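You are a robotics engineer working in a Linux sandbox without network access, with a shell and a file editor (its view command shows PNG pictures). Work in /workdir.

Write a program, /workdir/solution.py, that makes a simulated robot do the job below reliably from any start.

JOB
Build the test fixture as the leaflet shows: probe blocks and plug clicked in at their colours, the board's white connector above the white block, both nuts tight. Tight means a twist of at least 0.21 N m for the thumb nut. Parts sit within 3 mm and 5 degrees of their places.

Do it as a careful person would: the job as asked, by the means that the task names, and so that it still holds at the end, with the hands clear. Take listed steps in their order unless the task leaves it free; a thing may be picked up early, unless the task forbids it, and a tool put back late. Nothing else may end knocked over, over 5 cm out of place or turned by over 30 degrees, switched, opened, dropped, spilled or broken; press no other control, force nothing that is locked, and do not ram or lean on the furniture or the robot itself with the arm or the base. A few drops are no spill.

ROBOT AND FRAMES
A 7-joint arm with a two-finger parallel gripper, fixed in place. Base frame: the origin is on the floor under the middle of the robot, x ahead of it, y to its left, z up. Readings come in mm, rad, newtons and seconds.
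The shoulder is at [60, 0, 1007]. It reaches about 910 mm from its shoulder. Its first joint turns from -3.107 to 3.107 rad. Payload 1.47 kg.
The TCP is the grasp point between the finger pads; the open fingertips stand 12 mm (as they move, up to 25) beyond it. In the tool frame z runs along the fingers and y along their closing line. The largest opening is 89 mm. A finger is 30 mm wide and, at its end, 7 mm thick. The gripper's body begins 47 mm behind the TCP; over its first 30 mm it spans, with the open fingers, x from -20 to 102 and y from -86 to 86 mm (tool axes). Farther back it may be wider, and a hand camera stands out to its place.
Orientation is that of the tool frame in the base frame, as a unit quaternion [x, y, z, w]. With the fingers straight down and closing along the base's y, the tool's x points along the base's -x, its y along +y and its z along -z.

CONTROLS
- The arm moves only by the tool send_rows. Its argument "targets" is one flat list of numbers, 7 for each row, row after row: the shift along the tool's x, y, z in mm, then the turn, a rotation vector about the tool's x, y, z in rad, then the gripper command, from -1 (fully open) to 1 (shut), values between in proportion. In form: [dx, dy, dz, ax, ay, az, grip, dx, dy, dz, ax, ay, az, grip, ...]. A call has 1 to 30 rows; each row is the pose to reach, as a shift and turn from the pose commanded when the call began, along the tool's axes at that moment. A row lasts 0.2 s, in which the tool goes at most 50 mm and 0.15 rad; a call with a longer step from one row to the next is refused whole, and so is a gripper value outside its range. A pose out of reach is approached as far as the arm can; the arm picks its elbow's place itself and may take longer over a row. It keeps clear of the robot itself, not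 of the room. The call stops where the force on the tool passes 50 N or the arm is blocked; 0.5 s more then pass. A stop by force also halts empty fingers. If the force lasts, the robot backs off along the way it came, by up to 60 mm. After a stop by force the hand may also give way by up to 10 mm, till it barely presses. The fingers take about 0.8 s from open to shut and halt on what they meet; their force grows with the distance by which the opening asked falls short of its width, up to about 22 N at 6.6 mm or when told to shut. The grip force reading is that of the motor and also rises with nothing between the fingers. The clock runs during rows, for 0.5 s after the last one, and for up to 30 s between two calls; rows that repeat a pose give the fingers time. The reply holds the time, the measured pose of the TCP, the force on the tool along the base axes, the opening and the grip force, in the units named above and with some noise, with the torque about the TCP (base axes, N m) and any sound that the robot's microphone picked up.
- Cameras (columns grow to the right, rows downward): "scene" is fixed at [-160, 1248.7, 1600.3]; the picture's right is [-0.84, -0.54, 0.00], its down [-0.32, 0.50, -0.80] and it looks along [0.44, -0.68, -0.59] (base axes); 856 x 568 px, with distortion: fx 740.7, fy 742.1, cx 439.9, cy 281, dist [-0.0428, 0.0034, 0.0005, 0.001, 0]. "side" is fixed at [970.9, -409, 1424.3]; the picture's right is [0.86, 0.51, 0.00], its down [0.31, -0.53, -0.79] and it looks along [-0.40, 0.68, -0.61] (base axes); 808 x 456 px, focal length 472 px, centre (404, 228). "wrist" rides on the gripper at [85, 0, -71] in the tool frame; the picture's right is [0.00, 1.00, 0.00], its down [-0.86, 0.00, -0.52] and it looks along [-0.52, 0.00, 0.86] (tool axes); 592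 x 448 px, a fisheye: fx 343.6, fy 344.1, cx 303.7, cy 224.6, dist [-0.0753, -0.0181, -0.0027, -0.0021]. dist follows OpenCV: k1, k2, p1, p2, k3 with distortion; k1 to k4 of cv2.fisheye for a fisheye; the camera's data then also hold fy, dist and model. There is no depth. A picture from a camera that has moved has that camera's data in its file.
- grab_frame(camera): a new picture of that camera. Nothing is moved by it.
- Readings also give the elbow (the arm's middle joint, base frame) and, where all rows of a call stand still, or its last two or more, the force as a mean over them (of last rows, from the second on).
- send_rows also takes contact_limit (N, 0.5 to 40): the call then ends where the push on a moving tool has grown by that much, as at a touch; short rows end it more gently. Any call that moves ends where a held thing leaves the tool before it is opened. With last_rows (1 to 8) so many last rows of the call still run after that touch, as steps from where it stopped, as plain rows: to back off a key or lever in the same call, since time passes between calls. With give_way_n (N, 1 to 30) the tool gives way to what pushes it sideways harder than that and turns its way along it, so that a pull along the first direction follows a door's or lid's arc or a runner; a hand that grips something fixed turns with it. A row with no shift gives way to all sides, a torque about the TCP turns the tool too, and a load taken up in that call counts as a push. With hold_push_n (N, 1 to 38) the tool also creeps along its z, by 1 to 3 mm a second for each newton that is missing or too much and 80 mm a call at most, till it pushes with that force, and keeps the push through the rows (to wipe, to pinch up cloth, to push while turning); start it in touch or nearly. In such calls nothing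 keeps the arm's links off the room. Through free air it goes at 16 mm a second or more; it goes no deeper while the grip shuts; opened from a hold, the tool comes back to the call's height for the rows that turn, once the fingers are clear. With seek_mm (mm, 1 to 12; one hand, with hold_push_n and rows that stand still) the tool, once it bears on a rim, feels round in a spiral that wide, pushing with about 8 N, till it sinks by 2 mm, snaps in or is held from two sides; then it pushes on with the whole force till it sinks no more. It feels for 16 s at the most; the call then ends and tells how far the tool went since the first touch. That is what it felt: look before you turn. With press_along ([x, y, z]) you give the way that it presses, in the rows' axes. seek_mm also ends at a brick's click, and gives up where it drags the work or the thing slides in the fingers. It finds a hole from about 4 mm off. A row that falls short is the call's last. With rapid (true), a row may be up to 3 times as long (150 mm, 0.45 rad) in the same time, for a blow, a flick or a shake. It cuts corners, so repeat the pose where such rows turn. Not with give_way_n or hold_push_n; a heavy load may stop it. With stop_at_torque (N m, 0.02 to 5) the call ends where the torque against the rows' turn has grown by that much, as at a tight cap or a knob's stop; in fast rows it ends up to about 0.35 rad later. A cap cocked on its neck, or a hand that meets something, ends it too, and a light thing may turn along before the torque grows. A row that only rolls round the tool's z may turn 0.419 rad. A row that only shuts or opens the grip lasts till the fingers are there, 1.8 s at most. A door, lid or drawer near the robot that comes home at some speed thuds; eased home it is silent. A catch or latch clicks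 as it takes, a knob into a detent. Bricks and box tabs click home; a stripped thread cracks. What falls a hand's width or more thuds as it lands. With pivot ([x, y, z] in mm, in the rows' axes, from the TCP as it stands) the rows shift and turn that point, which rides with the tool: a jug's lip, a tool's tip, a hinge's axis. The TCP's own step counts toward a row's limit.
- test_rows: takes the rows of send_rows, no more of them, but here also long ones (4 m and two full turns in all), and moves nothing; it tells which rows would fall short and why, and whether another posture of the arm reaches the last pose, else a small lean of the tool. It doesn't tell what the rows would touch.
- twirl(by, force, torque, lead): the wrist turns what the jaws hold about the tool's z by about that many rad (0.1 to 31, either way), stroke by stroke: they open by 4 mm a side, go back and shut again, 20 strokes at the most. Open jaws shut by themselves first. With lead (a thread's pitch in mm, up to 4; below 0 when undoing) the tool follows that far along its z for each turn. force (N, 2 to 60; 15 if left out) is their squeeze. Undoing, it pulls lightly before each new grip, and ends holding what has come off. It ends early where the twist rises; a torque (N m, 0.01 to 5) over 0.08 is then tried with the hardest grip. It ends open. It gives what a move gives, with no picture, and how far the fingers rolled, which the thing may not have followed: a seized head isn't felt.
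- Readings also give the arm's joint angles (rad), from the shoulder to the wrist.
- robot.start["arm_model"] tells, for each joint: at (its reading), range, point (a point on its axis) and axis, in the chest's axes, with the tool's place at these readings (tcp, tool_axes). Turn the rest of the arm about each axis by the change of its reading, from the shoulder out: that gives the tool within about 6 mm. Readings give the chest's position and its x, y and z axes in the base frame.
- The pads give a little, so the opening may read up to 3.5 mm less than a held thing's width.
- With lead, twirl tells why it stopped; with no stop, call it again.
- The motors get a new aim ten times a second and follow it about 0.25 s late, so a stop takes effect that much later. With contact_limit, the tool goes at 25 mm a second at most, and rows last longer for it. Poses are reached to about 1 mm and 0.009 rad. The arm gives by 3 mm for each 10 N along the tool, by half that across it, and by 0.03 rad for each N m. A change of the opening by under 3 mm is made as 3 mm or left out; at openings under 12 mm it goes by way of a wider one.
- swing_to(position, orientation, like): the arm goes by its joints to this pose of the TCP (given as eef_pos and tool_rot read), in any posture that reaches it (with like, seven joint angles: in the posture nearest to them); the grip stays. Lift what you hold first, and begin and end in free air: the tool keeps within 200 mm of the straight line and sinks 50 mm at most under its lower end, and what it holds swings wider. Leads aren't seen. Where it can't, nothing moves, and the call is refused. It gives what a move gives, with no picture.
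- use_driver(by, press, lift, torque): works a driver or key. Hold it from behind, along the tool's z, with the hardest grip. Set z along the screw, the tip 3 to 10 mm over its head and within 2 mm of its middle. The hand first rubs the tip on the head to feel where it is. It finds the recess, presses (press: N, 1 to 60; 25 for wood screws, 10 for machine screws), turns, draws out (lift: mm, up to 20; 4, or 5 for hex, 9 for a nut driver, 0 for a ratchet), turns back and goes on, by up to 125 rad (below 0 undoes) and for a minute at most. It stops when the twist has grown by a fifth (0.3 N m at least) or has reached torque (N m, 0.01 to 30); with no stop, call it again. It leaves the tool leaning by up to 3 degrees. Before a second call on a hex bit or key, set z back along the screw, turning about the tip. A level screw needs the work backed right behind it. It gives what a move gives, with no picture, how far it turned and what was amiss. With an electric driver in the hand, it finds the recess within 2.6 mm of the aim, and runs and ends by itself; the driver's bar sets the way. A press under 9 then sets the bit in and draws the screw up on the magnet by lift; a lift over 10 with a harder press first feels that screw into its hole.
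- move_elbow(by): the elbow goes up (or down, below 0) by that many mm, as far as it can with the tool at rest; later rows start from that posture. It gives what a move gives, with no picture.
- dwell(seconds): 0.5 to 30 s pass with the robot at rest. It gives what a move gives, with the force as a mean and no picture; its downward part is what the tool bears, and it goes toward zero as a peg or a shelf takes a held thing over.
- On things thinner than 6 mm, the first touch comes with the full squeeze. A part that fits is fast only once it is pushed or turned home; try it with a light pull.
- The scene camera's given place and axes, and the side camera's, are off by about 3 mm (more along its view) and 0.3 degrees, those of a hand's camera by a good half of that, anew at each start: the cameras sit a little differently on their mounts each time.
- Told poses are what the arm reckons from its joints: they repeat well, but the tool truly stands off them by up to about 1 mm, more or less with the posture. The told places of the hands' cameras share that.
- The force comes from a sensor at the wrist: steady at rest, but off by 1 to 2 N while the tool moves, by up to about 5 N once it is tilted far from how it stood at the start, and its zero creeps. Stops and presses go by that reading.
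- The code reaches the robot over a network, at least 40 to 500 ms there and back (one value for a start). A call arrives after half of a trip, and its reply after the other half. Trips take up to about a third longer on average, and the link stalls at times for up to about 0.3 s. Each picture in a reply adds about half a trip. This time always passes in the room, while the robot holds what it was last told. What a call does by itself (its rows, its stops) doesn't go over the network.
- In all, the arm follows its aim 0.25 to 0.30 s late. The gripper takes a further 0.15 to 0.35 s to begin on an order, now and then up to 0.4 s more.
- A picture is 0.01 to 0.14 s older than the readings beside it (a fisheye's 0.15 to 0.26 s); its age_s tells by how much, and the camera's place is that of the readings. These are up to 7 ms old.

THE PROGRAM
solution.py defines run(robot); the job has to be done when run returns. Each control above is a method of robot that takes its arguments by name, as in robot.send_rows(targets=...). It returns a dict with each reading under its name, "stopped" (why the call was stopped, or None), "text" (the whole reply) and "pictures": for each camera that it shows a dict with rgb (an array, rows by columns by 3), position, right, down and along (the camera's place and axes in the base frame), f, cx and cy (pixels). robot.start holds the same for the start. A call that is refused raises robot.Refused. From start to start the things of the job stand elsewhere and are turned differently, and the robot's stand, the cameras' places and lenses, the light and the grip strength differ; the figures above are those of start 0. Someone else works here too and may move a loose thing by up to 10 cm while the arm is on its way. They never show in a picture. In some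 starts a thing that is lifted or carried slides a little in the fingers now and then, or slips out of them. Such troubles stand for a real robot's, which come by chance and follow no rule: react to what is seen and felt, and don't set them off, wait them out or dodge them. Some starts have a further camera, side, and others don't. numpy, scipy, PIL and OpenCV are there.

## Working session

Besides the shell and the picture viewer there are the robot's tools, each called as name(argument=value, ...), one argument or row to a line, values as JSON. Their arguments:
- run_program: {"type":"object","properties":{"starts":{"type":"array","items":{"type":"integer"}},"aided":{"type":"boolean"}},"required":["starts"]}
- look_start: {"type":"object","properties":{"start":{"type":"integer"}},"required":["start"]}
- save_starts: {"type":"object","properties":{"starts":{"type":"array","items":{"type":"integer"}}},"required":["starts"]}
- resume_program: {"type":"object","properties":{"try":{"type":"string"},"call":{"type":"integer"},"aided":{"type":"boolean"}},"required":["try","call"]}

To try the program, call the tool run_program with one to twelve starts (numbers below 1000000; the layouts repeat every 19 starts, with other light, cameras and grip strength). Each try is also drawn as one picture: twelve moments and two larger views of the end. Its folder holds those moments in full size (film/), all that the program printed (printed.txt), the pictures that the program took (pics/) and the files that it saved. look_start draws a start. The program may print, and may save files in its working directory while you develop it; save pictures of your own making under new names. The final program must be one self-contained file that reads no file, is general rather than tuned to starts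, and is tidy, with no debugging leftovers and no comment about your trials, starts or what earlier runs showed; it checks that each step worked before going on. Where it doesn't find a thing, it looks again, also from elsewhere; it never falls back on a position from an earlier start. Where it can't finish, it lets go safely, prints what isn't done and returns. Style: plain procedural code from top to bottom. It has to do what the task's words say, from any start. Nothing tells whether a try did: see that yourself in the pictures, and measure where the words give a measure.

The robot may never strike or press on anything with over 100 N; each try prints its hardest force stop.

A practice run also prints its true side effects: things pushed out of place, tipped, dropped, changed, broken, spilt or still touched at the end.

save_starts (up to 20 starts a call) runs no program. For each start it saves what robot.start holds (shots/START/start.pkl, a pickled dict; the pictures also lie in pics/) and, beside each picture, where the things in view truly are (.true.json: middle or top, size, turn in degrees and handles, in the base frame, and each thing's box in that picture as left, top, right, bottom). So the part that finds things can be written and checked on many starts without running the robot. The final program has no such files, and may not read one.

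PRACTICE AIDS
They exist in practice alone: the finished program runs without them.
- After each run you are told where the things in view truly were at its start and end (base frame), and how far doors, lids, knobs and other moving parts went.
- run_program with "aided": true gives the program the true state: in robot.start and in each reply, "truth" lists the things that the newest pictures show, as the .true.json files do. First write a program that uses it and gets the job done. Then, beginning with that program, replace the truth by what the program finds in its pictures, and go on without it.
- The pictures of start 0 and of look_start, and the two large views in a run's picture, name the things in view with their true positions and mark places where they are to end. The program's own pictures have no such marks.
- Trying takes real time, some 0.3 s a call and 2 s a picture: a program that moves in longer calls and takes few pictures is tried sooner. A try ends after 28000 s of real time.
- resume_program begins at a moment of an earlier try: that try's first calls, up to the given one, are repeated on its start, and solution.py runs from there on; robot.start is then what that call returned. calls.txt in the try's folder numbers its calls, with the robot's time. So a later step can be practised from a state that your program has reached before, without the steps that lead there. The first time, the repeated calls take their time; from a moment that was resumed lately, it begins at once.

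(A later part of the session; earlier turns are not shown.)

run_program(
  starts=[200,193,197,206,194,191,192,195,196,219],
  aided=true,
)

```text
start 200: the program ran to its end; ended at 1917 s after 1084 calls; force stops 0; side effects: none; picture: runs/036_start200/film.png
truly, at the start (base frame, mm): fixture base middle [478.0, -228.0, 805.0], turned 145.0 degrees; brown carrier plate middle [435.0, -507.0, 756.0], turned -86.0 degrees; sample board middle [541.0, -490.0, 764.0], turned -90.0 degrees; clear pressure plate middle [597.0, 107.0, 757.0], turned 82.0 degrees; short brass spacer middle [469.0, 256.0, 751.0], turned 45.0 degrees; long black spacer middle [408.0, 53.0, 760.0], turned -146.0 degrees; locating pin middle [471.0, -24.0, 758.0], turned 180.0 degrees; short brass spacer middle [350.0, 66.0, 751.0], turned -2.0 degrees; long black spacer middle [644.0, -122.0, 760.0], turned 157.0 degrees; locating pin middle [407.0, 280.0, 752.0], turned -66.0 degrees; red probe block middle [394.0, 116.0, 759.0], turned -5.0 degrees; yellow probe block middle [342.0, -48.0, 759.0], turned 122.0 degrees; blue probe block middle [514.0, 267.0, 759.0], turned -14.0 degrees; white probe block middle [298.0, 29.0, 759.0], turned -152.0 degrees; orange coding plug middle [309.0, -465.0, 753.0], turned 18.0 degrees; thumb nut middle [356.0, -525.0, 748.0], turned -57.0 degrees
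truly, at the end (base frame, mm): fixture base middle [478.0, -228.0, 805.0], turned 145.0 degrees; brown carrier plate middle [478.0, -228.0, 798.0], turned -35.0 degrees; sample board middle [477.0, -228.0, 824.0], turned 145.0 degrees; clear pressure plate middle [477.0, -228.0, 833.0], turned -35.0 degrees; short brass spacer middle [566.0, -290.0, 783.0], turned 92.0 degrees; long black spacer middle [390.0, -167.0, 822.0], turned -179.0 degrees; locating pin middle [411.0, -181.0, 807.0], turned 144.0 degrees; short brass spacer middle [389.0, -166.0, 783.0], turned -27.0 degrees; long black spacer middle [566.0, -291.0, 822.0], turned 167.0 degrees; locating pin middle [545.0, -275.0, 807.0], turned -114.0 degrees; red probe block middle [520.0, -258.0, 793.0], turned 145.0 degrees; yellow probe block middle [492.0, -238.0, 793.0], turned 145.0 degrees; blue probe block middle [464.0, -218.0, 793.0], turned -36.0 degrees; white probe block middle [436.0, -199.0, 793.0], turned 144.0 degrees; orange coding plug middle [576.0, -241.0, 787.0], turned 145.0 degrees; thumb nut middle [566.0, -290.0, 858.0], turned -48.0 degrees
the brass spacer slipped out of the fingers; trying again
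the pin slipped out of the fingers; trying again
the pin slipped out of the fingers; trying again
the pin is no longer where it was; trying again
The fixture is built and both nuts are tight.
calls 1084 pics 192 time 1916.7 real 2360

start 193: the program ran to its end; ended at 1280 s after 677 calls; force stops 0; side effects: none; picture: runs/036_start193/film.png
truly, at the start (base frame, mm): fixture base middle [473.0, -259.0, 805.0], turned 97.0 degrees; brown carrier plate middle [436.0, -538.0, 756.0], turned -93.0 degrees; sample board middle [590.0, -550.0, 760.0], turned -106.0 degrees; clear pressure plate middle [613.0, 47.0, 757.0], turned 82.0 degrees; short brass spacer middle [445.0, 216.0, 751.0], turned 31.0 degrees; long black spacer middle [281.0, -248.0, 760.0], turned -6.0 degrees; locating pin middle [344.0, -366.0, 752.0], turned 130.0 degrees; short brass spacer middle [599.0, -161.0, 751.0], turned -34.0 degrees; long black spacer middle [492.0, 54.0, 766.0], turned 169.0 degrees; locating pin middle [511.0, 232.0, 752.0], turned -158.0 degrees; red probe block middle [415.0, -75.0, 759.0], turned -27.0 degrees; yellow probe block middle [345.0, -210.0, 759.0], turned 71.0 degrees; blue probe block middle [343.0, 129.0, 759.0], turned 116.0 degrees; white probe block middle [349.0, -47.0, 759.0], turned 11.0 degrees; orange coding plug middle [307.0, -478.0, 753.0], turned 130.0 degrees; thumb nut middle [363.0, -589.0, 748.0], turned -89.0 degrees
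truly, at the end (base frame, mm): fixture base middle [473.0, -259.0, 805.0], turned 97.0 degrees; brown carrier plate middle [473.0, -259.0, 798.0], turned -83.0 degrees; sample board middle [473.0, -260.0, 824.0], turned 97.0 degrees; clear pressure plate middle [473.0, -259.0, 833.0], turned -83.0 degrees; short brass spacer middle [486.0, -367.0, 783.0], turned -22.0 degrees; long black spacer middle [486.0, -367.0, 822.0], turned -1.0 degrees; locating pin middle [463.0, -178.0, 807.0], turned 91.0 degrees; short brass spacer middle [459.0, -152.0, 783.0], turned 31.0 degrees; long black spacer middle [460.0, -152.0, 822.0], turned 133.0 degrees; locating pin middle [483.0, -341.0, 807.0], turned 89.0 degrees; red probe block middle [479.0, -310.0, 793.0], turned 97.0 degrees; yellow probe block middle [475.0, -276.0, 793.0], turned -83.0 degrees; blue probe block middle [471.0, -242.0, 793.0], turned 96.0 degrees; white probe block middle [467.0, -209.0, 793.0], turned -83.0 degrees; orange coding plug middle [529.0, -341.0, 787.0], turned 97.0 degrees; thumb nut middle [486.0, -366.0, 858.0], turned -93.0 degrees
the plug is no longer where it was; trying again
The fixture is built and both nuts are tight.
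calls 677 pics 100 time 1279.6 real 1686

start 197: the program ran to its end; ended at 1407 s after 638 calls; force stops 0; side effects: none; picture: runs/036_start197/film.png
truly, at the start (base frame, mm): fixture base middle [300.0, 506.0, 805.0], turned 0.0 degrees; brown carrier plate middle [570.0, 485.0, 756.0], turned 0.0 degrees; sample board middle [539.0, 601.0, 758.0], turned 17.0 degrees; clear pressure plate middle [0.0, 740.0, 757.0], turned -92.0 degrees; short brass spacer middle [81.0, 497.0, 757.0], turned 145.0 degrees; long black spacer middle [-9.0, 376.0, 760.0], turned -134.0 degrees; locating pin middle [182.0, 390.0, 752.0], turned -162.0 degrees; short brass spacer middle [67.0, 590.0, 751.0], turned 47.0 degrees; long black spacer middle [-67.0, 560.0, 760.0], turned 71.0 degrees; locating pin middle [274.0, 664.0, 752.0], turned -180.0 degrees; red probe block middle [-65.0, 328.0, 759.0], turned 22.0 degrees; yellow probe block middle [213.0, 317.0, 759.0], turned -119.0 degrees; blue probe block middle [54.0, 408.0, 759.0], turned 17.0 degrees; white probe block middle [30.0, 308.0, 759.0], turned -124.0 degrees; orange coding plug middle [535.0, 308.0, 753.0], turned 105.0 degrees; thumb nut middle [641.0, 354.0, 748.0], turned -46.0 degrees
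truly, at the end (base frame, mm): fixture base middle [300.0, 506.0, 805.0], turned 0.0 degrees; brown carrier plate middle [300.0, 506.0, 798.0], turned 0.0 degrees; sample board middle [300.0, 507.0, 824.0], turned 0.0 degrees; clear pressure plate middle [301.0, 506.0, 833.0], turned 180.0 degrees; short brass spacer middle [409.0, 506.0, 783.0], turned 53.0 degrees; long black spacer middle [192.0, 505.0, 822.0], turned -171.0 degrees; locating pin middle [382.0, 506.0, 807.0], turned 124.0 degrees; short brass spacer middle [192.0, 506.0, 783.0], turned 23.0 degrees; long black spacer middle [408.0, 506.0, 822.0], turned 24.0 degrees; red probe block middle [249.0, 506.0, 793.0], turned 0.0 degrees; yellow probe block middle [283.0, 506.0, 793.0], turned 180.0 degrees; blue probe block middle [317.0, 506.0, 793.0], turned 180.0 degrees; white probe block middle [351.0, 506.0, 793.0], turned 0.0 degrees; orange coding plug middle [212.0, 460.0, 787.0], turned 0.0 degrees; thumb nut middle [192.0, 506.0, 858.0], turned -29.0 degrees; thumb nut middle [408.0, 506.0, 858.0], turned -14.0 degrees
The fixture is built and both nuts are tight.
calls 638 pics 91 time 1407.2 real 1769

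start 206: the program ran to its end; ended at 1380 s after 690 calls; force stops 0; side effects: none; picture: runs/036_start206/film.png
truly, at the start (base frame, mm): fixture base middle [501.0, 337.0, 805.0], turned 149.0 degrees; brown carrier plate middle [665.0, 114.0, 756.0], turned -45.0 degrees; sample board middle [741.0, 185.0, 764.0], turned 130.0 degrees; clear pressure plate middle [340.0, 642.0, 757.0], turned 132.0 degrees; short brass spacer middle [282.0, 392.0, 751.0], turned 114.0 degrees; long black spacer middle [126.0, 518.0, 760.0], turned 162.0 degrees; locating pin middle [326.0, 336.0, 752.0], turned -7.0 degrees; short brass spacer middle [76.0, 567.0, 751.0], turned -8.0 degrees; long black spacer middle [218.0, 595.0, 766.0], turned 120.0 degrees; locating pin middle [449.0, 511.0, 752.0], turned -136.0 degrees; red probe block middle [156.0, 452.0, 759.0], turned -27.0 degrees; yellow probe block middle [371.0, 238.0, 759.0], turned 48.0 degrees; blue probe block middle [184.0, 560.0, 759.0], turned 134.0 degrees; white probe block middle [239.0, 440.0, 759.0], turned 143.0 degrees; orange coding plug middle [440.0, 197.0, 753.0], turned -103.0 degrees; thumb nut middle [674.0, -10.0, 748.0], turned 61.0 degrees
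truly, at the end (base frame, mm): fixture base middle [501.0, 337.0, 805.0], turned 149.0 degrees; brown carrier plate middle [501.0, 338.0, 798.0], turned -31.0 degrees; sample board middle [502.0, 338.0, 824.0], turned 149.0 degrees; clear pressure plate middle [501.0, 337.0, 833.0], turned -31.0 degrees; short brass spacer middle [593.0, 281.0, 783.0], turned 39.0 degrees; long black spacer middle [594.0, 281.0, 822.0], turned 114.0 degrees; locating pin middle [572.0, 295.0, 807.0], turned -81.0 degrees; short brass spacer middle [410.0, 393.0, 783.0], turned -25.0 degrees; long black spacer middle [410.0, 394.0, 822.0], turned 88.0 degrees; locating pin middle [432.0, 380.0, 807.0], turned 133.0 degrees; red probe block middle [545.0, 311.0, 793.0], turned 149.0 degrees; yellow probe block middle [516.0, 328.0, 793.0], turned 149.0 degrees; blue probe block middle [487.0, 346.0, 793.0], turned -31.0 degrees; white probe block middle [458.0, 364.0, 793.0], turned -31.0 degrees; orange coding plug middle [600.0, 331.0, 787.0], turned -32.0 degrees; thumb nut middle [409.0, 394.0, 858.0], turned 76.0 degrees
the red block is no longer where it was; trying again
the brass spacer slipped out of the fingers; trying again
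The fixture is built and both nuts are tight.
calls 690 pics 105 time 1379.7 real 1804

start 194: the program ran to its end; ended at 1492 s after 698 calls; force stops 0; side effects: none; picture: runs/036_start194/film.png
truly, at the start (base frame, mm): fixture base middle [650.0, 69.0, 805.0], turned 44.0 degrees; brown carrier plate middle [807.0, -98.0, 756.0], turned -45.0 degrees; sample board middle [892.0, 29.0, 758.0], turned -133.0 degrees; clear pressure plate middle [461.0, 403.0, 757.0], turned -49.0 degrees; short brass spacer middle [639.0, 322.0, 751.0], turned -105.0 degrees; long black spacer middle [589.0, 252.0, 760.0], turned -127.0 degrees; locating pin middle [677.0, 246.0, 752.0], turned -82.0 degrees; short brass spacer middle [612.0, 352.0, 751.0], turned 106.0 degrees; long black spacer middle [327.0, 284.0, 760.0], turned -48.0 degrees; locating pin middle [531.0, 93.0, 752.0], turned 56.0 degrees; red probe block middle [308.0, 203.0, 759.0], turned 173.0 degrees; yellow probe block middle [386.0, 170.0, 759.0], turned 151.0 degrees; blue probe block middle [201.0, 381.0, 759.0], turned 17.0 degrees; white probe block middle [411.0, 266.0, 759.0], turned -49.0 degrees; orange coding plug middle [656.0, -149.0, 753.0], turned -19.0 degrees; thumb nut middle [712.0, -98.0, 748.0], turned -133.0 degrees
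truly, at the end (base frame, mm): fixture base middle [650.0, 69.0, 805.0], turned 44.0 degrees; brown carrier plate middle [650.0, 70.0, 798.0], turned 44.0 degrees; sample board middle [650.0, 69.0, 824.0], turned 44.0 degrees; clear pressure plate middle [650.0, 69.0, 833.0], turned -136.0 degrees; short brass spacer middle [728.0, 144.0, 783.0], turned 36.0 degrees; long black spacer middle [572.0, -6.0, 822.0], turned -157.0 degrees; locating pin middle [709.0, 127.0, 807.0], turned -69.0 degrees; short brass spacer middle [573.0, -6.0, 783.0], turned 90.0 degrees; long black spacer middle [728.0, 144.0, 822.0], turned -80.0 degrees; red probe block middle [613.0, 33.0, 793.0], turned -136.0 degrees; yellow probe block middle [638.0, 57.0, 793.0], turned -136.0 degrees; blue probe block middle [662.0, 81.0, 793.0], turned -136.0 degrees; white probe block middle [686.0, 104.0, 793.0], turned -136.0 degrees; orange coding plug middle [619.0, -26.0, 787.0], turned -136.0 degrees; thumb nut middle [727.0, 144.0, 858.0], turned -134.0 degrees; thumb nut middle [572.0, -6.0, 858.0], turned -127.0 degrees
The fixture is built and both nuts are tight.
calls 698 pics 107 time 1491.8 real 1902

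start 191: the program ran to its end; ended at 1546 s after 744 calls; force stops 0; side effects: none; picture: runs/036_start191/film.png
truly, at the start (base frame, mm): fixture base middle [549.0, 269.0, 805.0], turned -136.0 degrees; brown carrier plate middle [682.0, -107.0, 744.0], turned -35.0 degrees; sample board middle [800.0, 36.0, 764.0], turned -45.0 degrees; clear pressure plate middle [450.0, 589.0, 757.0], turned -58.0 degrees; short brass spacer middle [241.0, 580.0, 751.0], turned 141.0 degrees; long black spacer middle [133.0, 474.0, 760.0], turned 122.0 degrees; locating pin middle [676.0, 124.0, 752.0], turned -57.0 degrees; short brass spacer middle [193.0, 392.0, 751.0], turned -102.0 degrees; long black spacer middle [418.0, 274.0, 760.0], turned -32.0 degrees; locating pin middle [281.0, 303.0, 752.0], turned 26.0 degrees; red probe block middle [284.0, 371.0, 759.0], turned 100.0 degrees; yellow probe block middle [387.0, 192.0, 759.0], turned -38.0 degrees; blue probe block middle [247.0, 411.0, 759.0], turned -12.0 degrees; white probe block middle [352.0, 129.0, 759.0], turned 0.0 degrees; orange coding plug middle [611.0, 171.0, 753.0], turned 144.0 degrees; thumb nut middle [526.0, -14.0, 748.0], turned 52.0 degrees
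truly, at the end (base frame, mm): fixture base middle [549.0, 269.0, 805.0], turned -136.0 degrees; brown carrier plate middle [549.0, 269.0, 798.0], turned -136.0 degrees; sample board middle [549.0, 269.0, 824.0], turned -136.0 degrees; clear pressure plate middle [548.0, 268.0, 833.0], turned -136.0 degrees; short brass spacer middle [627.0, 344.0, 783.0], turned 35.0 degrees; long black spacer middle [627.0, 344.0, 822.0], turned 86.0 degrees; locating pin middle [607.0, 326.0, 807.0], turned -42.0 degrees; short brass spacer middle [471.0, 194.0, 783.0], turned -163.0 degrees; long black spacer middle [471.0, 194.0, 822.0], turned -39.0 degrees; locating pin middle [490.0, 212.0, 807.0], turned 10.0 degrees; red probe block middle [585.0, 304.0, 793.0], turned 44.0 degrees; yellow probe block middle [561.0, 281.0, 793.0], turned -136.0 degrees; blue probe block middle [536.0, 257.0, 793.0], turned 44.0 degrees; white probe block middle [512.0, 233.0, 793.0], turned 44.0 degrees; orange coding plug middle [580.0, 363.0, 787.0], turned -136.0 degrees; thumb nut middle [626.0, 344.0, 858.0], turned 46.0 degrees
the red block slipped out of the fingers; trying again
the carrier is no longer where it was; trying again
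The fixture is built and both nuts are tight.
calls 744 pics 119 time 1545.4 real 1929

start 192: the program ran to its end; ended at 1281 s after 684 calls; force stops 0; side effects: none; picture: runs/036_start192/film.png
truly, at the start (base frame, mm): fixture base middle [525.0, 343.0, 805.0], turned 73.0 degrees; brown carrier plate middle [665.0, 114.0, 756.0], turned -45.0 degrees; sample board middle [757.0, 225.0, 758.0], turned 34.0 degrees; clear pressure plate middle [326.0, 633.0, 757.0], turned -45.0 degrees; short brass spacer middle [154.0, 596.0, 751.0], turned 78.0 degrees; long black spacer middle [427.0, 654.0, 760.0], turned 41.0 degrees; locating pin middle [307.0, 440.0, 752.0], turned 102.0 degrees; short brass spacer middle [230.0, 391.0, 751.0], turned -71.0 degrees; long black spacer middle [242.0, 280.0, 760.0], turned 144.0 degrees; locating pin middle [143.0, 637.0, 752.0], turned -170.0 degrees; red probe block middle [135.0, 427.0, 759.0], turned -67.0 degrees; yellow probe block middle [270.0, 338.0, 759.0], turned 60.0 degrees; blue probe block middle [96.0, 671.0, 759.0], turned 102.0 degrees; white probe block middle [354.0, 413.0, 759.0], turned -33.0 degrees; orange coding plug middle [440.0, 137.0, 753.0], turned 123.0 degrees; thumb nut middle [571.0, 13.0, 748.0], turned -2.0 degrees
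truly, at the end (base frame, mm): fixture base middle [525.0, 343.0, 805.0], turned 73.0 degrees; brown carrier plate middle [525.0, 343.0, 798.0], turned 73.0 degrees; sample board middle [526.0, 343.0, 824.0], turned 73.0 degrees; clear pressure plate middle [526.0, 344.0, 833.0], turned -108.0 degrees; short brass spacer middle [558.0, 446.0, 783.0], turned 139.0 degrees; long black spacer middle [558.0, 446.0, 822.0], turned 22.0 degrees; locating pin middle [550.0, 421.0, 807.0], turned 114.0 degrees; short brass spacer middle [493.0, 240.0, 783.0], turned -151.0 degrees; long black spacer middle [493.0, 240.0, 822.0], turned 113.0 degrees; locating pin middle [501.0, 265.0, 807.0], turned 174.0 degrees; red probe block middle [510.0, 294.0, 793.0], turned -107.0 degrees; yellow probe block middle [520.0, 327.0, 793.0], turned 72.0 degrees; blue probe block middle [530.0, 359.0, 793.0], turned -108.0 degrees; white probe block middle [541.0, 392.0, 793.0], turned -107.0 degrees; orange coding plug middle [543.0, 245.0, 787.0], turned 73.0 degrees; thumb nut middle [493.0, 240.0, 858.0], turned 1.0 degrees
the brass spacer was not gripped as planned; trying again
The fixture is built and both nuts are tight.
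calls 684 pics 99 time 1280.7 real 1699

start 195: the program ran to its end; ended at 2457 s after 1095 calls; force stops 0; side effects: none; picture: runs/036_start195/film.png
truly, at the start (base frame, mm): fixture base middle [506.0, -100.0, 805.0], turned -90.0 degrees; brown carrier plate middle [451.0, -390.0, 756.0], turned -90.0 degrees; sample board middle [541.0, -390.0, 764.0], turned -90.0 degrees; clear pressure plate middle [712.0, 236.0, 757.0], turned 0.0 degrees; short brass spacer middle [519.0, 178.0, 748.0], turned -84.0 degrees; long black spacer middle [288.0, -48.0, 760.0], turned -64.0 degrees; locating pin middle [339.0, 235.0, 752.0], turned 73.0 degrees; short brass spacer middle [314.0, -109.0, 751.0], turned -11.0 degrees; long black spacer middle [377.0, -114.0, 760.0], turned 107.0 degrees; locating pin middle [604.0, -145.0, 752.0], turned -123.0 degrees; red probe block middle [541.0, 250.0, 759.0], turned 21.0 degrees; yellow probe block middle [421.0, 101.0, 759.0], turned 163.0 degrees; blue probe block middle [403.0, 303.0, 759.0], turned 95.0 degrees; white probe block middle [294.0, 173.0, 759.0], turned -46.0 degrees; orange coding plug middle [297.0, -316.0, 753.0], turned -36.0 degrees; thumb nut middle [324.0, -230.0, 748.0], turned -2.0 degrees
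truly, at the end (base frame, mm): fixture base middle [506.0, -100.0, 805.0], turned -90.0 degrees; brown carrier plate middle [505.0, -101.0, 798.0], turned -90.0 degrees; sample board middle [505.0, -106.0, 824.0], turned -79.0 degrees; clear pressure plate middle [506.0, -100.0, 833.0], turned 90.0 degrees; short brass spacer middle [505.0, -208.0, 783.0], turned 67.0 degrees; long black spacer middle [506.0, 8.0, 822.0], turned -50.0 degrees; locating pin middle [471.0, -16.0, 805.0], turned 0.0 degrees; short brass spacer middle [506.0, 8.0, 783.0], turned 22.0 degrees; long black spacer middle [506.0, -208.0, 822.0], turned 93.0 degrees; red probe block middle [506.0, -49.0, 793.0], turned -90.0 degrees; yellow probe block middle [506.0, -83.0, 793.0], turned 90.0 degrees; blue probe block middle [506.0, -117.0, 793.0], turned 90.0 degrees; white probe block middle [507.0, -151.0, 794.0], turned 90.0 degrees; orange coding plug middle [460.0, -12.0, 787.0], turned -89.0 degrees; thumb nut middle [506.0, 8.0, 858.0], turned 39.0 degrees; thumb nut middle [506.0, -208.0, 858.0], turned -82.0 degrees
the board did not go in; trying again
the board is not in its place; trying again
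the board is not in its place; trying again
the board is not in its place; trying again
the board slipped out of the fingers; trying again
the board is not in its place; trying again
the clear plate is not in its place; trying again
the clear plate is not in its place; trying again
a nut did not run down to a tight seat; trying again
a nut did not run down to a tight seat; trying again
The fixture is built and both nuts are tight.
calls 1095 pics 165 time 2456.5 real 3006

start 196: the program ran to its end; ended at 1551 s after 677 calls; force stops 0; side effects: none; picture: runs/036_start196/film.png
truly, at the start (base frame, mm): fixture base middle [506.0, -100.0, 805.0], turned -90.0 degrees; brown carrier plate middle [456.0, -372.0, 756.0], turned -90.0 degrees; sample board middle [541.0, -390.0, 764.0], turned -90.0 degrees; clear pressure plate middle [580.0, 262.0, 757.0], turned -68.0 degrees; short brass spacer middle [455.0, 406.0, 751.0], turned 107.0 degrees; long black spacer middle [382.0, -114.0, 760.0], turned 123.0 degrees; locating pin middle [275.0, 3.0, 752.0], turned -24.0 degrees; short brass spacer middle [551.0, 82.0, 751.0], turned 0.0 degrees; long black spacer middle [616.0, -40.0, 760.0], turned -86.0 degrees; locating pin middle [422.0, 75.0, 752.0], turned 24.0 degrees; red probe block middle [366.0, 155.0, 759.0], turned 150.0 degrees; yellow probe block middle [351.0, -13.0, 759.0], turned 84.0 degrees; blue probe block middle [422.0, 307.0, 759.0], turned 25.0 degrees; white probe block middle [363.0, 213.0, 759.0], turned -38.0 degrees; orange coding plug middle [358.0, -345.0, 753.0], turned -37.0 degrees; thumb nut middle [345.0, -289.0, 748.0], turned 145.0 degrees
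truly, at the end (base frame, mm): fixture base middle [506.0, -100.0, 805.0], turned -90.0 degrees; brown carrier plate middle [506.0, -100.0, 798.0], turned -90.0 degrees; sample board middle [505.0, -100.0, 824.0], turned -90.0 degrees; clear pressure plate middle [506.0, -101.0, 833.0], turned 90.0 degrees; short brass spacer middle [506.0, -209.0, 783.0], turned 36.0 degrees; long black spacer middle [506.0, 8.0, 822.0], turned 143.0 degrees; locating pin middle [505.0, -182.0, 807.0], turned -113.0 degrees; short brass spacer middle [506.0, 8.0, 783.0], turned -23.0 degrees; long black spacer middle [506.0, -208.0, 822.0], turned -85.0 degrees; locating pin middle [506.0, -18.0, 807.0], turned -81.0 degrees; red probe block middle [506.0, -49.0, 793.0], turned 90.0 degrees; yellow probe block middle [506.0, -83.0, 793.0], turned -90.0 degrees; blue probe block middle [506.0, -117.0, 793.0], turned 90.0 degrees; white probe block middle [506.0, -151.0, 793.0], turned 90.0 degrees; orange coding plug middle [460.0, -12.0, 787.0], turned -90.0 degrees; thumb nut middle [506.0, -208.0, 858.0], turned 133.0 degrees
the brass spacer is no longer where it was; trying again
The fixture is built and both nuts are tight.
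calls 677 pics 103 time 1550.3 real 1875

start 219: the program ran to its end; ended at 1876 s after 1010 calls; force stops 0; side effects: none; picture: runs/036_start219/film.png
truly, at the start (base frame, mm): fixture base middle [478.0, -228.0, 805.0], turned 145.0 degrees; brown carrier plate middle [435.0, -507.0, 756.0], turned -86.0 degrees; sample board middle [541.0, -490.0, 764.0], turned -90.0 degrees; clear pressure plate middle [597.0, 107.0, 757.0], turned 82.0 degrees; short brass spacer middle [469.0, 256.0, 751.0], turned 45.0 degrees; long black spacer middle [408.0, 53.0, 760.0], turned -146.0 degrees; locating pin middle [471.0, -24.0, 758.0], turned 180.0 degrees; short brass spacer middle [350.0, 66.0, 751.0], turned -2.0 degrees; long black spacer middle [644.0, -122.0, 760.0], turned 157.0 degrees; locating pin middle [407.0, 280.0, 752.0], turned -66.0 degrees; red probe block middle [394.0, 116.0, 759.0], turned -5.0 degrees; yellow probe block middle [342.0, -48.0, 759.0], turned 122.0 degrees; blue probe block middle [514.0, 267.0, 759.0], turned -14.0 degrees; white probe block middle [298.0, 29.0, 759.0], turned -152.0 degrees; orange coding plug middle [309.0, -465.0, 753.0], turned 18.0 degrees; thumb nut middle [356.0, -525.0, 748.0], turned -57.0 degrees
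truly, at the end (base frame, mm): fixture base middle [478.0, -228.0, 805.0], turned 145.0 degrees; brown carrier plate middle [478.0, -229.0, 798.0], turned -35.0 degrees; sample board middle [478.0, -229.0, 824.0], turned 145.0 degrees; clear pressure plate middle [478.0, -229.0, 833.0], turned 145.0 degrees; short brass spacer middle [566.0, -291.0, 783.0], turned -20.0 degrees; long black spacer middle [390.0, -167.0, 822.0], turned -178.0 degrees; locating pin middle [411.0, -181.0, 807.0], turned 146.0 degrees; short brass spacer middle [389.0, -167.0, 783.0], turned -42.0 degrees; long black spacer middle [567.0, -291.0, 822.0], turned 166.0 degrees; locating pin middle [545.0, -276.0, 807.0], turned -146.0 degrees; red probe block middle [520.0, -258.0, 793.0], turned 145.0 degrees; yellow probe block middle [492.0, -238.0, 793.0], turned 145.0 degrees; blue probe block middle [464.0, -218.0, 793.0], turned -35.0 degrees; white probe block middle [436.0, -199.0, 793.0], turned 145.0 degrees; orange coding plug middle [576.0, -241.0, 787.0], turned 145.0 degrees; thumb nut middle [566.0, -290.0, 858.0], turned -50.0 degrees
the white block slipped out of the fingers; trying again
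the brass spacer slipped out of the fingers; trying again
the clear plate slipped out of the fingers; trying again
the clear plate slipped out of the fingers; trying again
the clear plate slipped out of the fingers; trying again
the nut slipped out of the fingers; trying again
The fixture is built and both nuts are tight.
calls 1010 pics 178 time 1875.8 real 2319
```

```bash
cd /workdir && cat tmp/sl.py | head -30; ls runs/036_start195 | head; grep -n "" runs/036_start195/printed.txt | cut -c1-220 | sed -n 1,400p | grep -n -i -E "pin|board" | head -150
```

```text
import sys,re
d,a,b=sys.argv[1],int(sys.argv[2]),int(sys.argv[3])
for i,l in enumerate(open(d+'/log.txt').read().splitlines()):
    if a<=i<=b:
        l=re.sub(r' +',' ',l); l=re.sub(r'stopped in row \d+: the force on the tool changed by as much.*','TOUCH',l); l=re.sub(r'; the commanded.*one','',l); l=re.sub(r'\(the readings.*stop\)','',l)
        if re.search(r'!! (insert|travel|take|move) ',l) and 'dropped' in l: continue
        print(i,l[:150])
calls.txt
film
film.png
log.txt
meta.pkl
pics
printed.txt
solution.py
state.pkl
1:1:the board did not go in; trying again
2:2:the board is not in its place; trying again
3:3:the board is not in its place; trying again
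4:4:the board is not in its place; trying again
5:5:the board slipped out of the fingers; trying again
6:6:the board is not in its place; trying again
```

View /workdir/runs/036_start195/film.png

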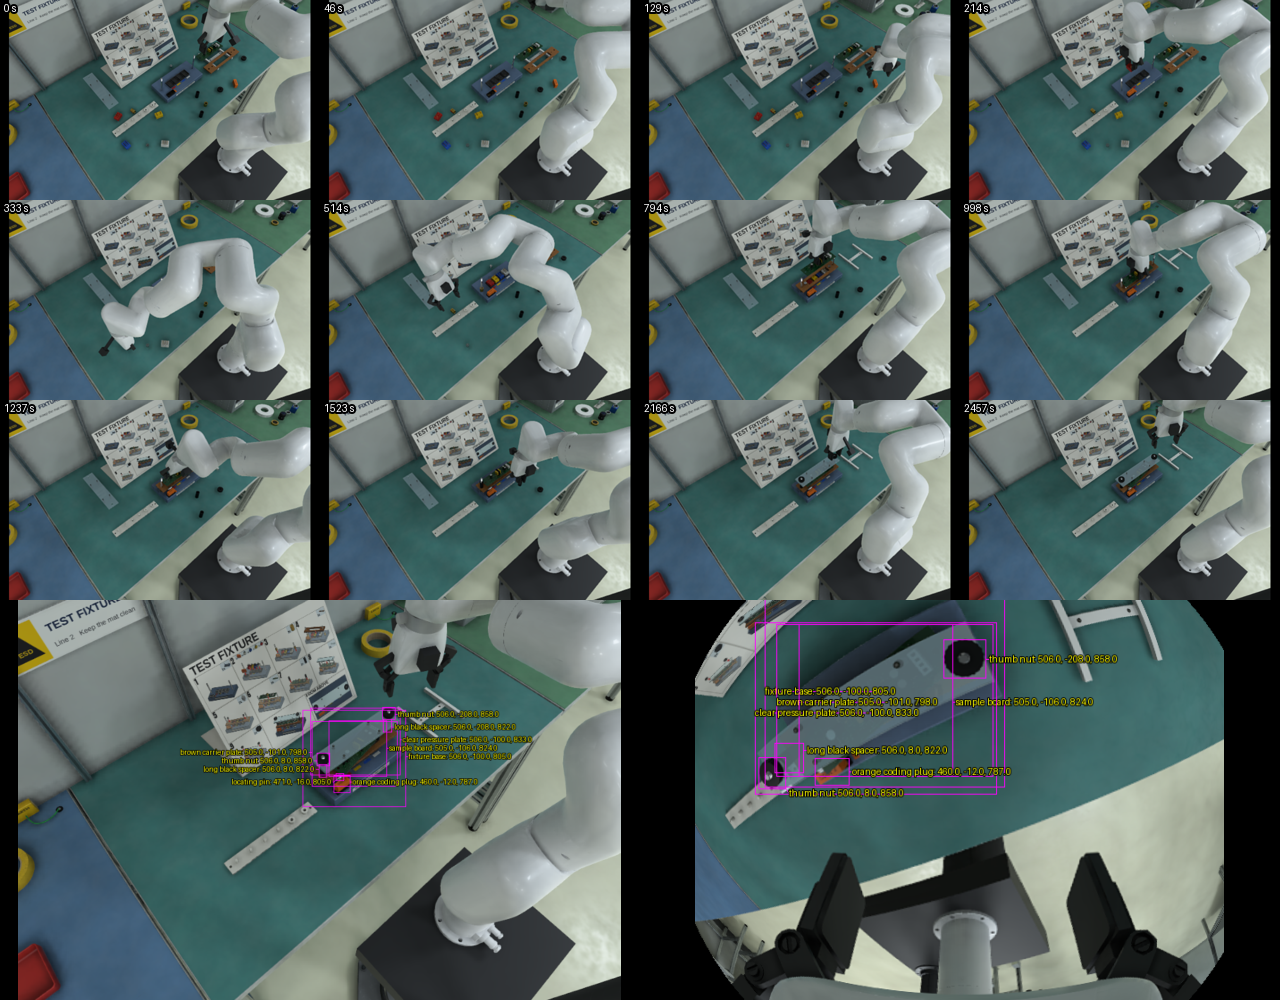

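```bash
cd /workdir && grep -n -E "build_in|!!" runs/036_start195/log.txt | cut -c1-160 | head -80
```

```text
132:[449 862s] !! insert the board did not go in
150:[533 1049s] seen 0.82 [0.19 0.4  1.02] [-0.03 -0.01 -0.  ] err [ 0.09 -0.31 -0.99] tilt 0/2 dyaw -0.0 !! NOT IN PLACE
163:[582 1148s] seen 0.78 [ 0.97 -0.41  0.61] [-0.    0.11  0.  ] err [-0.91  0.69 -0.99] tilt 0/7 dyaw -0.0 !! NOT IN PLACE
176:[630 1227s] seen 0.77 [2.7  0.08 0.61] [-0.    0.12 -0.01] err [-2.91 -0.31 -0.99] tilt 0/8 dyaw -0.0 !! NOT IN PLACE
185:[655 1275s]   !! reply None stopped in row 2: the held thing left the tool; the commanded pose is now the measured one [511.5, -100.9, 928.1]
186:[655 1275s] !! travel the board slipped out of the fingers
187:[655 1275s] !! insert the board slipped out of the fingers
200:[706 1368s] seen 0.76 [ 2.15 -0.37  0.83] [-0.    0.12 -0.  ] err [-1.91  0.69 -0.99] tilt 0/7 dyaw -0.0 !! NOT IN PLACE
249:[847 1622s]   !! reply pop None [505.0, -87.5, 865.8]
252:[859 1640s] seen 0.95 [-0.12 -0.46 -0.02] [-0.    0.04  0.  ] err [0.09 0.69 0.01] tilt 0/2 dyaw -0.0 !! NOT IN PLACE
267:[905 1719s] seen 0.94 [0.04 0.68 0.27] [-0.01  0.03  0.  ] err [ 0.09 -0.31 -0.99] tilt 0/2 dyaw -0.0 !! NOT IN PLACE
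316:[1045 2246s]   !! reply None it has come off its thread and is still held [506.2, -208.5, 879.9]
318:[1046 2258s]   !! reply None it has come off its thread and is still held [507.2, -208.7, 879.9]
320:[1047 2261s]   !! reply None it has come off its thread and is still held [507.1, -208.9, 879.9]
322:[1048 2265s]   !! reply None it has come off its thread and is still held [507.0, -209.1, 879.9]
324:[1049 2268s]   !! reply None it has come off its thread and is still held [507.0, -209.1, 879.9]
326:[1050 2272s]   !! reply None it has come off its thread and is still held [506.9, -209.2, 879.8]
327:[1054 2277s] !! tighten a nut did not run down to a tight seat
331:[1061 2291s]   !! reply None it has come off its thread and is still held [506.0, -208.5, 887.0]
333:[1062 2294s]   !! reply None it has come off its thread and is still held [506.1, -208.5, 887.1]
335:[1063 2305s]   !! reply None it has come off its thread and is still held [506.0, -208.6, 887.1]
337:[1064 2315s]   !! reply None it has come off its thread and is still held [506.1, -208.6, 887.2]
339:[1065 2325s]   !! reply None it has come off its thread and is still held [506.0, -208.8, 887.3]
341:[1066 2335s]   !! reply None it has come off its thread and is still held [506.0, -209.1, 887.3]
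343:[1067 2345s]   !! reply None it has come off its thread and is still held [506.2, -209.3, 887.4]
345:[1068 2355s]   !! reply None it has come off its thread and is still held [506.2, -209.7, 887.3]
347:[1069 2365s]   !! reply None it has come off its thread and is still held [506.2, -210.1, 887.3]
348:[1073 2371s] !! tighten a nut did not run down to a tight seat
352:[1080 2384s]   !! reply None it has come off its thread and is still held [506.5, -208.9, 887.5]
354:[1081 2387s]   !! reply None it has come off its thread and is still held [506.5, -208.8, 887.5]
356:[1082 2397s]   !! reply None it has come off its thread and is still held [506.8, -208.8, 887.6]
358:[1083 2407s]   !! reply None it has come off its thread and is still held [507.0, -208.9, 887.7]
360:[1084 2417s]   !! reply None it has come off its thread and is still held [507.1, -209.1, 887.8]
362:[1085 2422s]   !! reply None it has come off its thread and is still held [506.7, -209.6, 887.8]
364:[1086 2433s]   !! reply None it has come off its thread and is still held [506.1, -209.6, 887.8]
```

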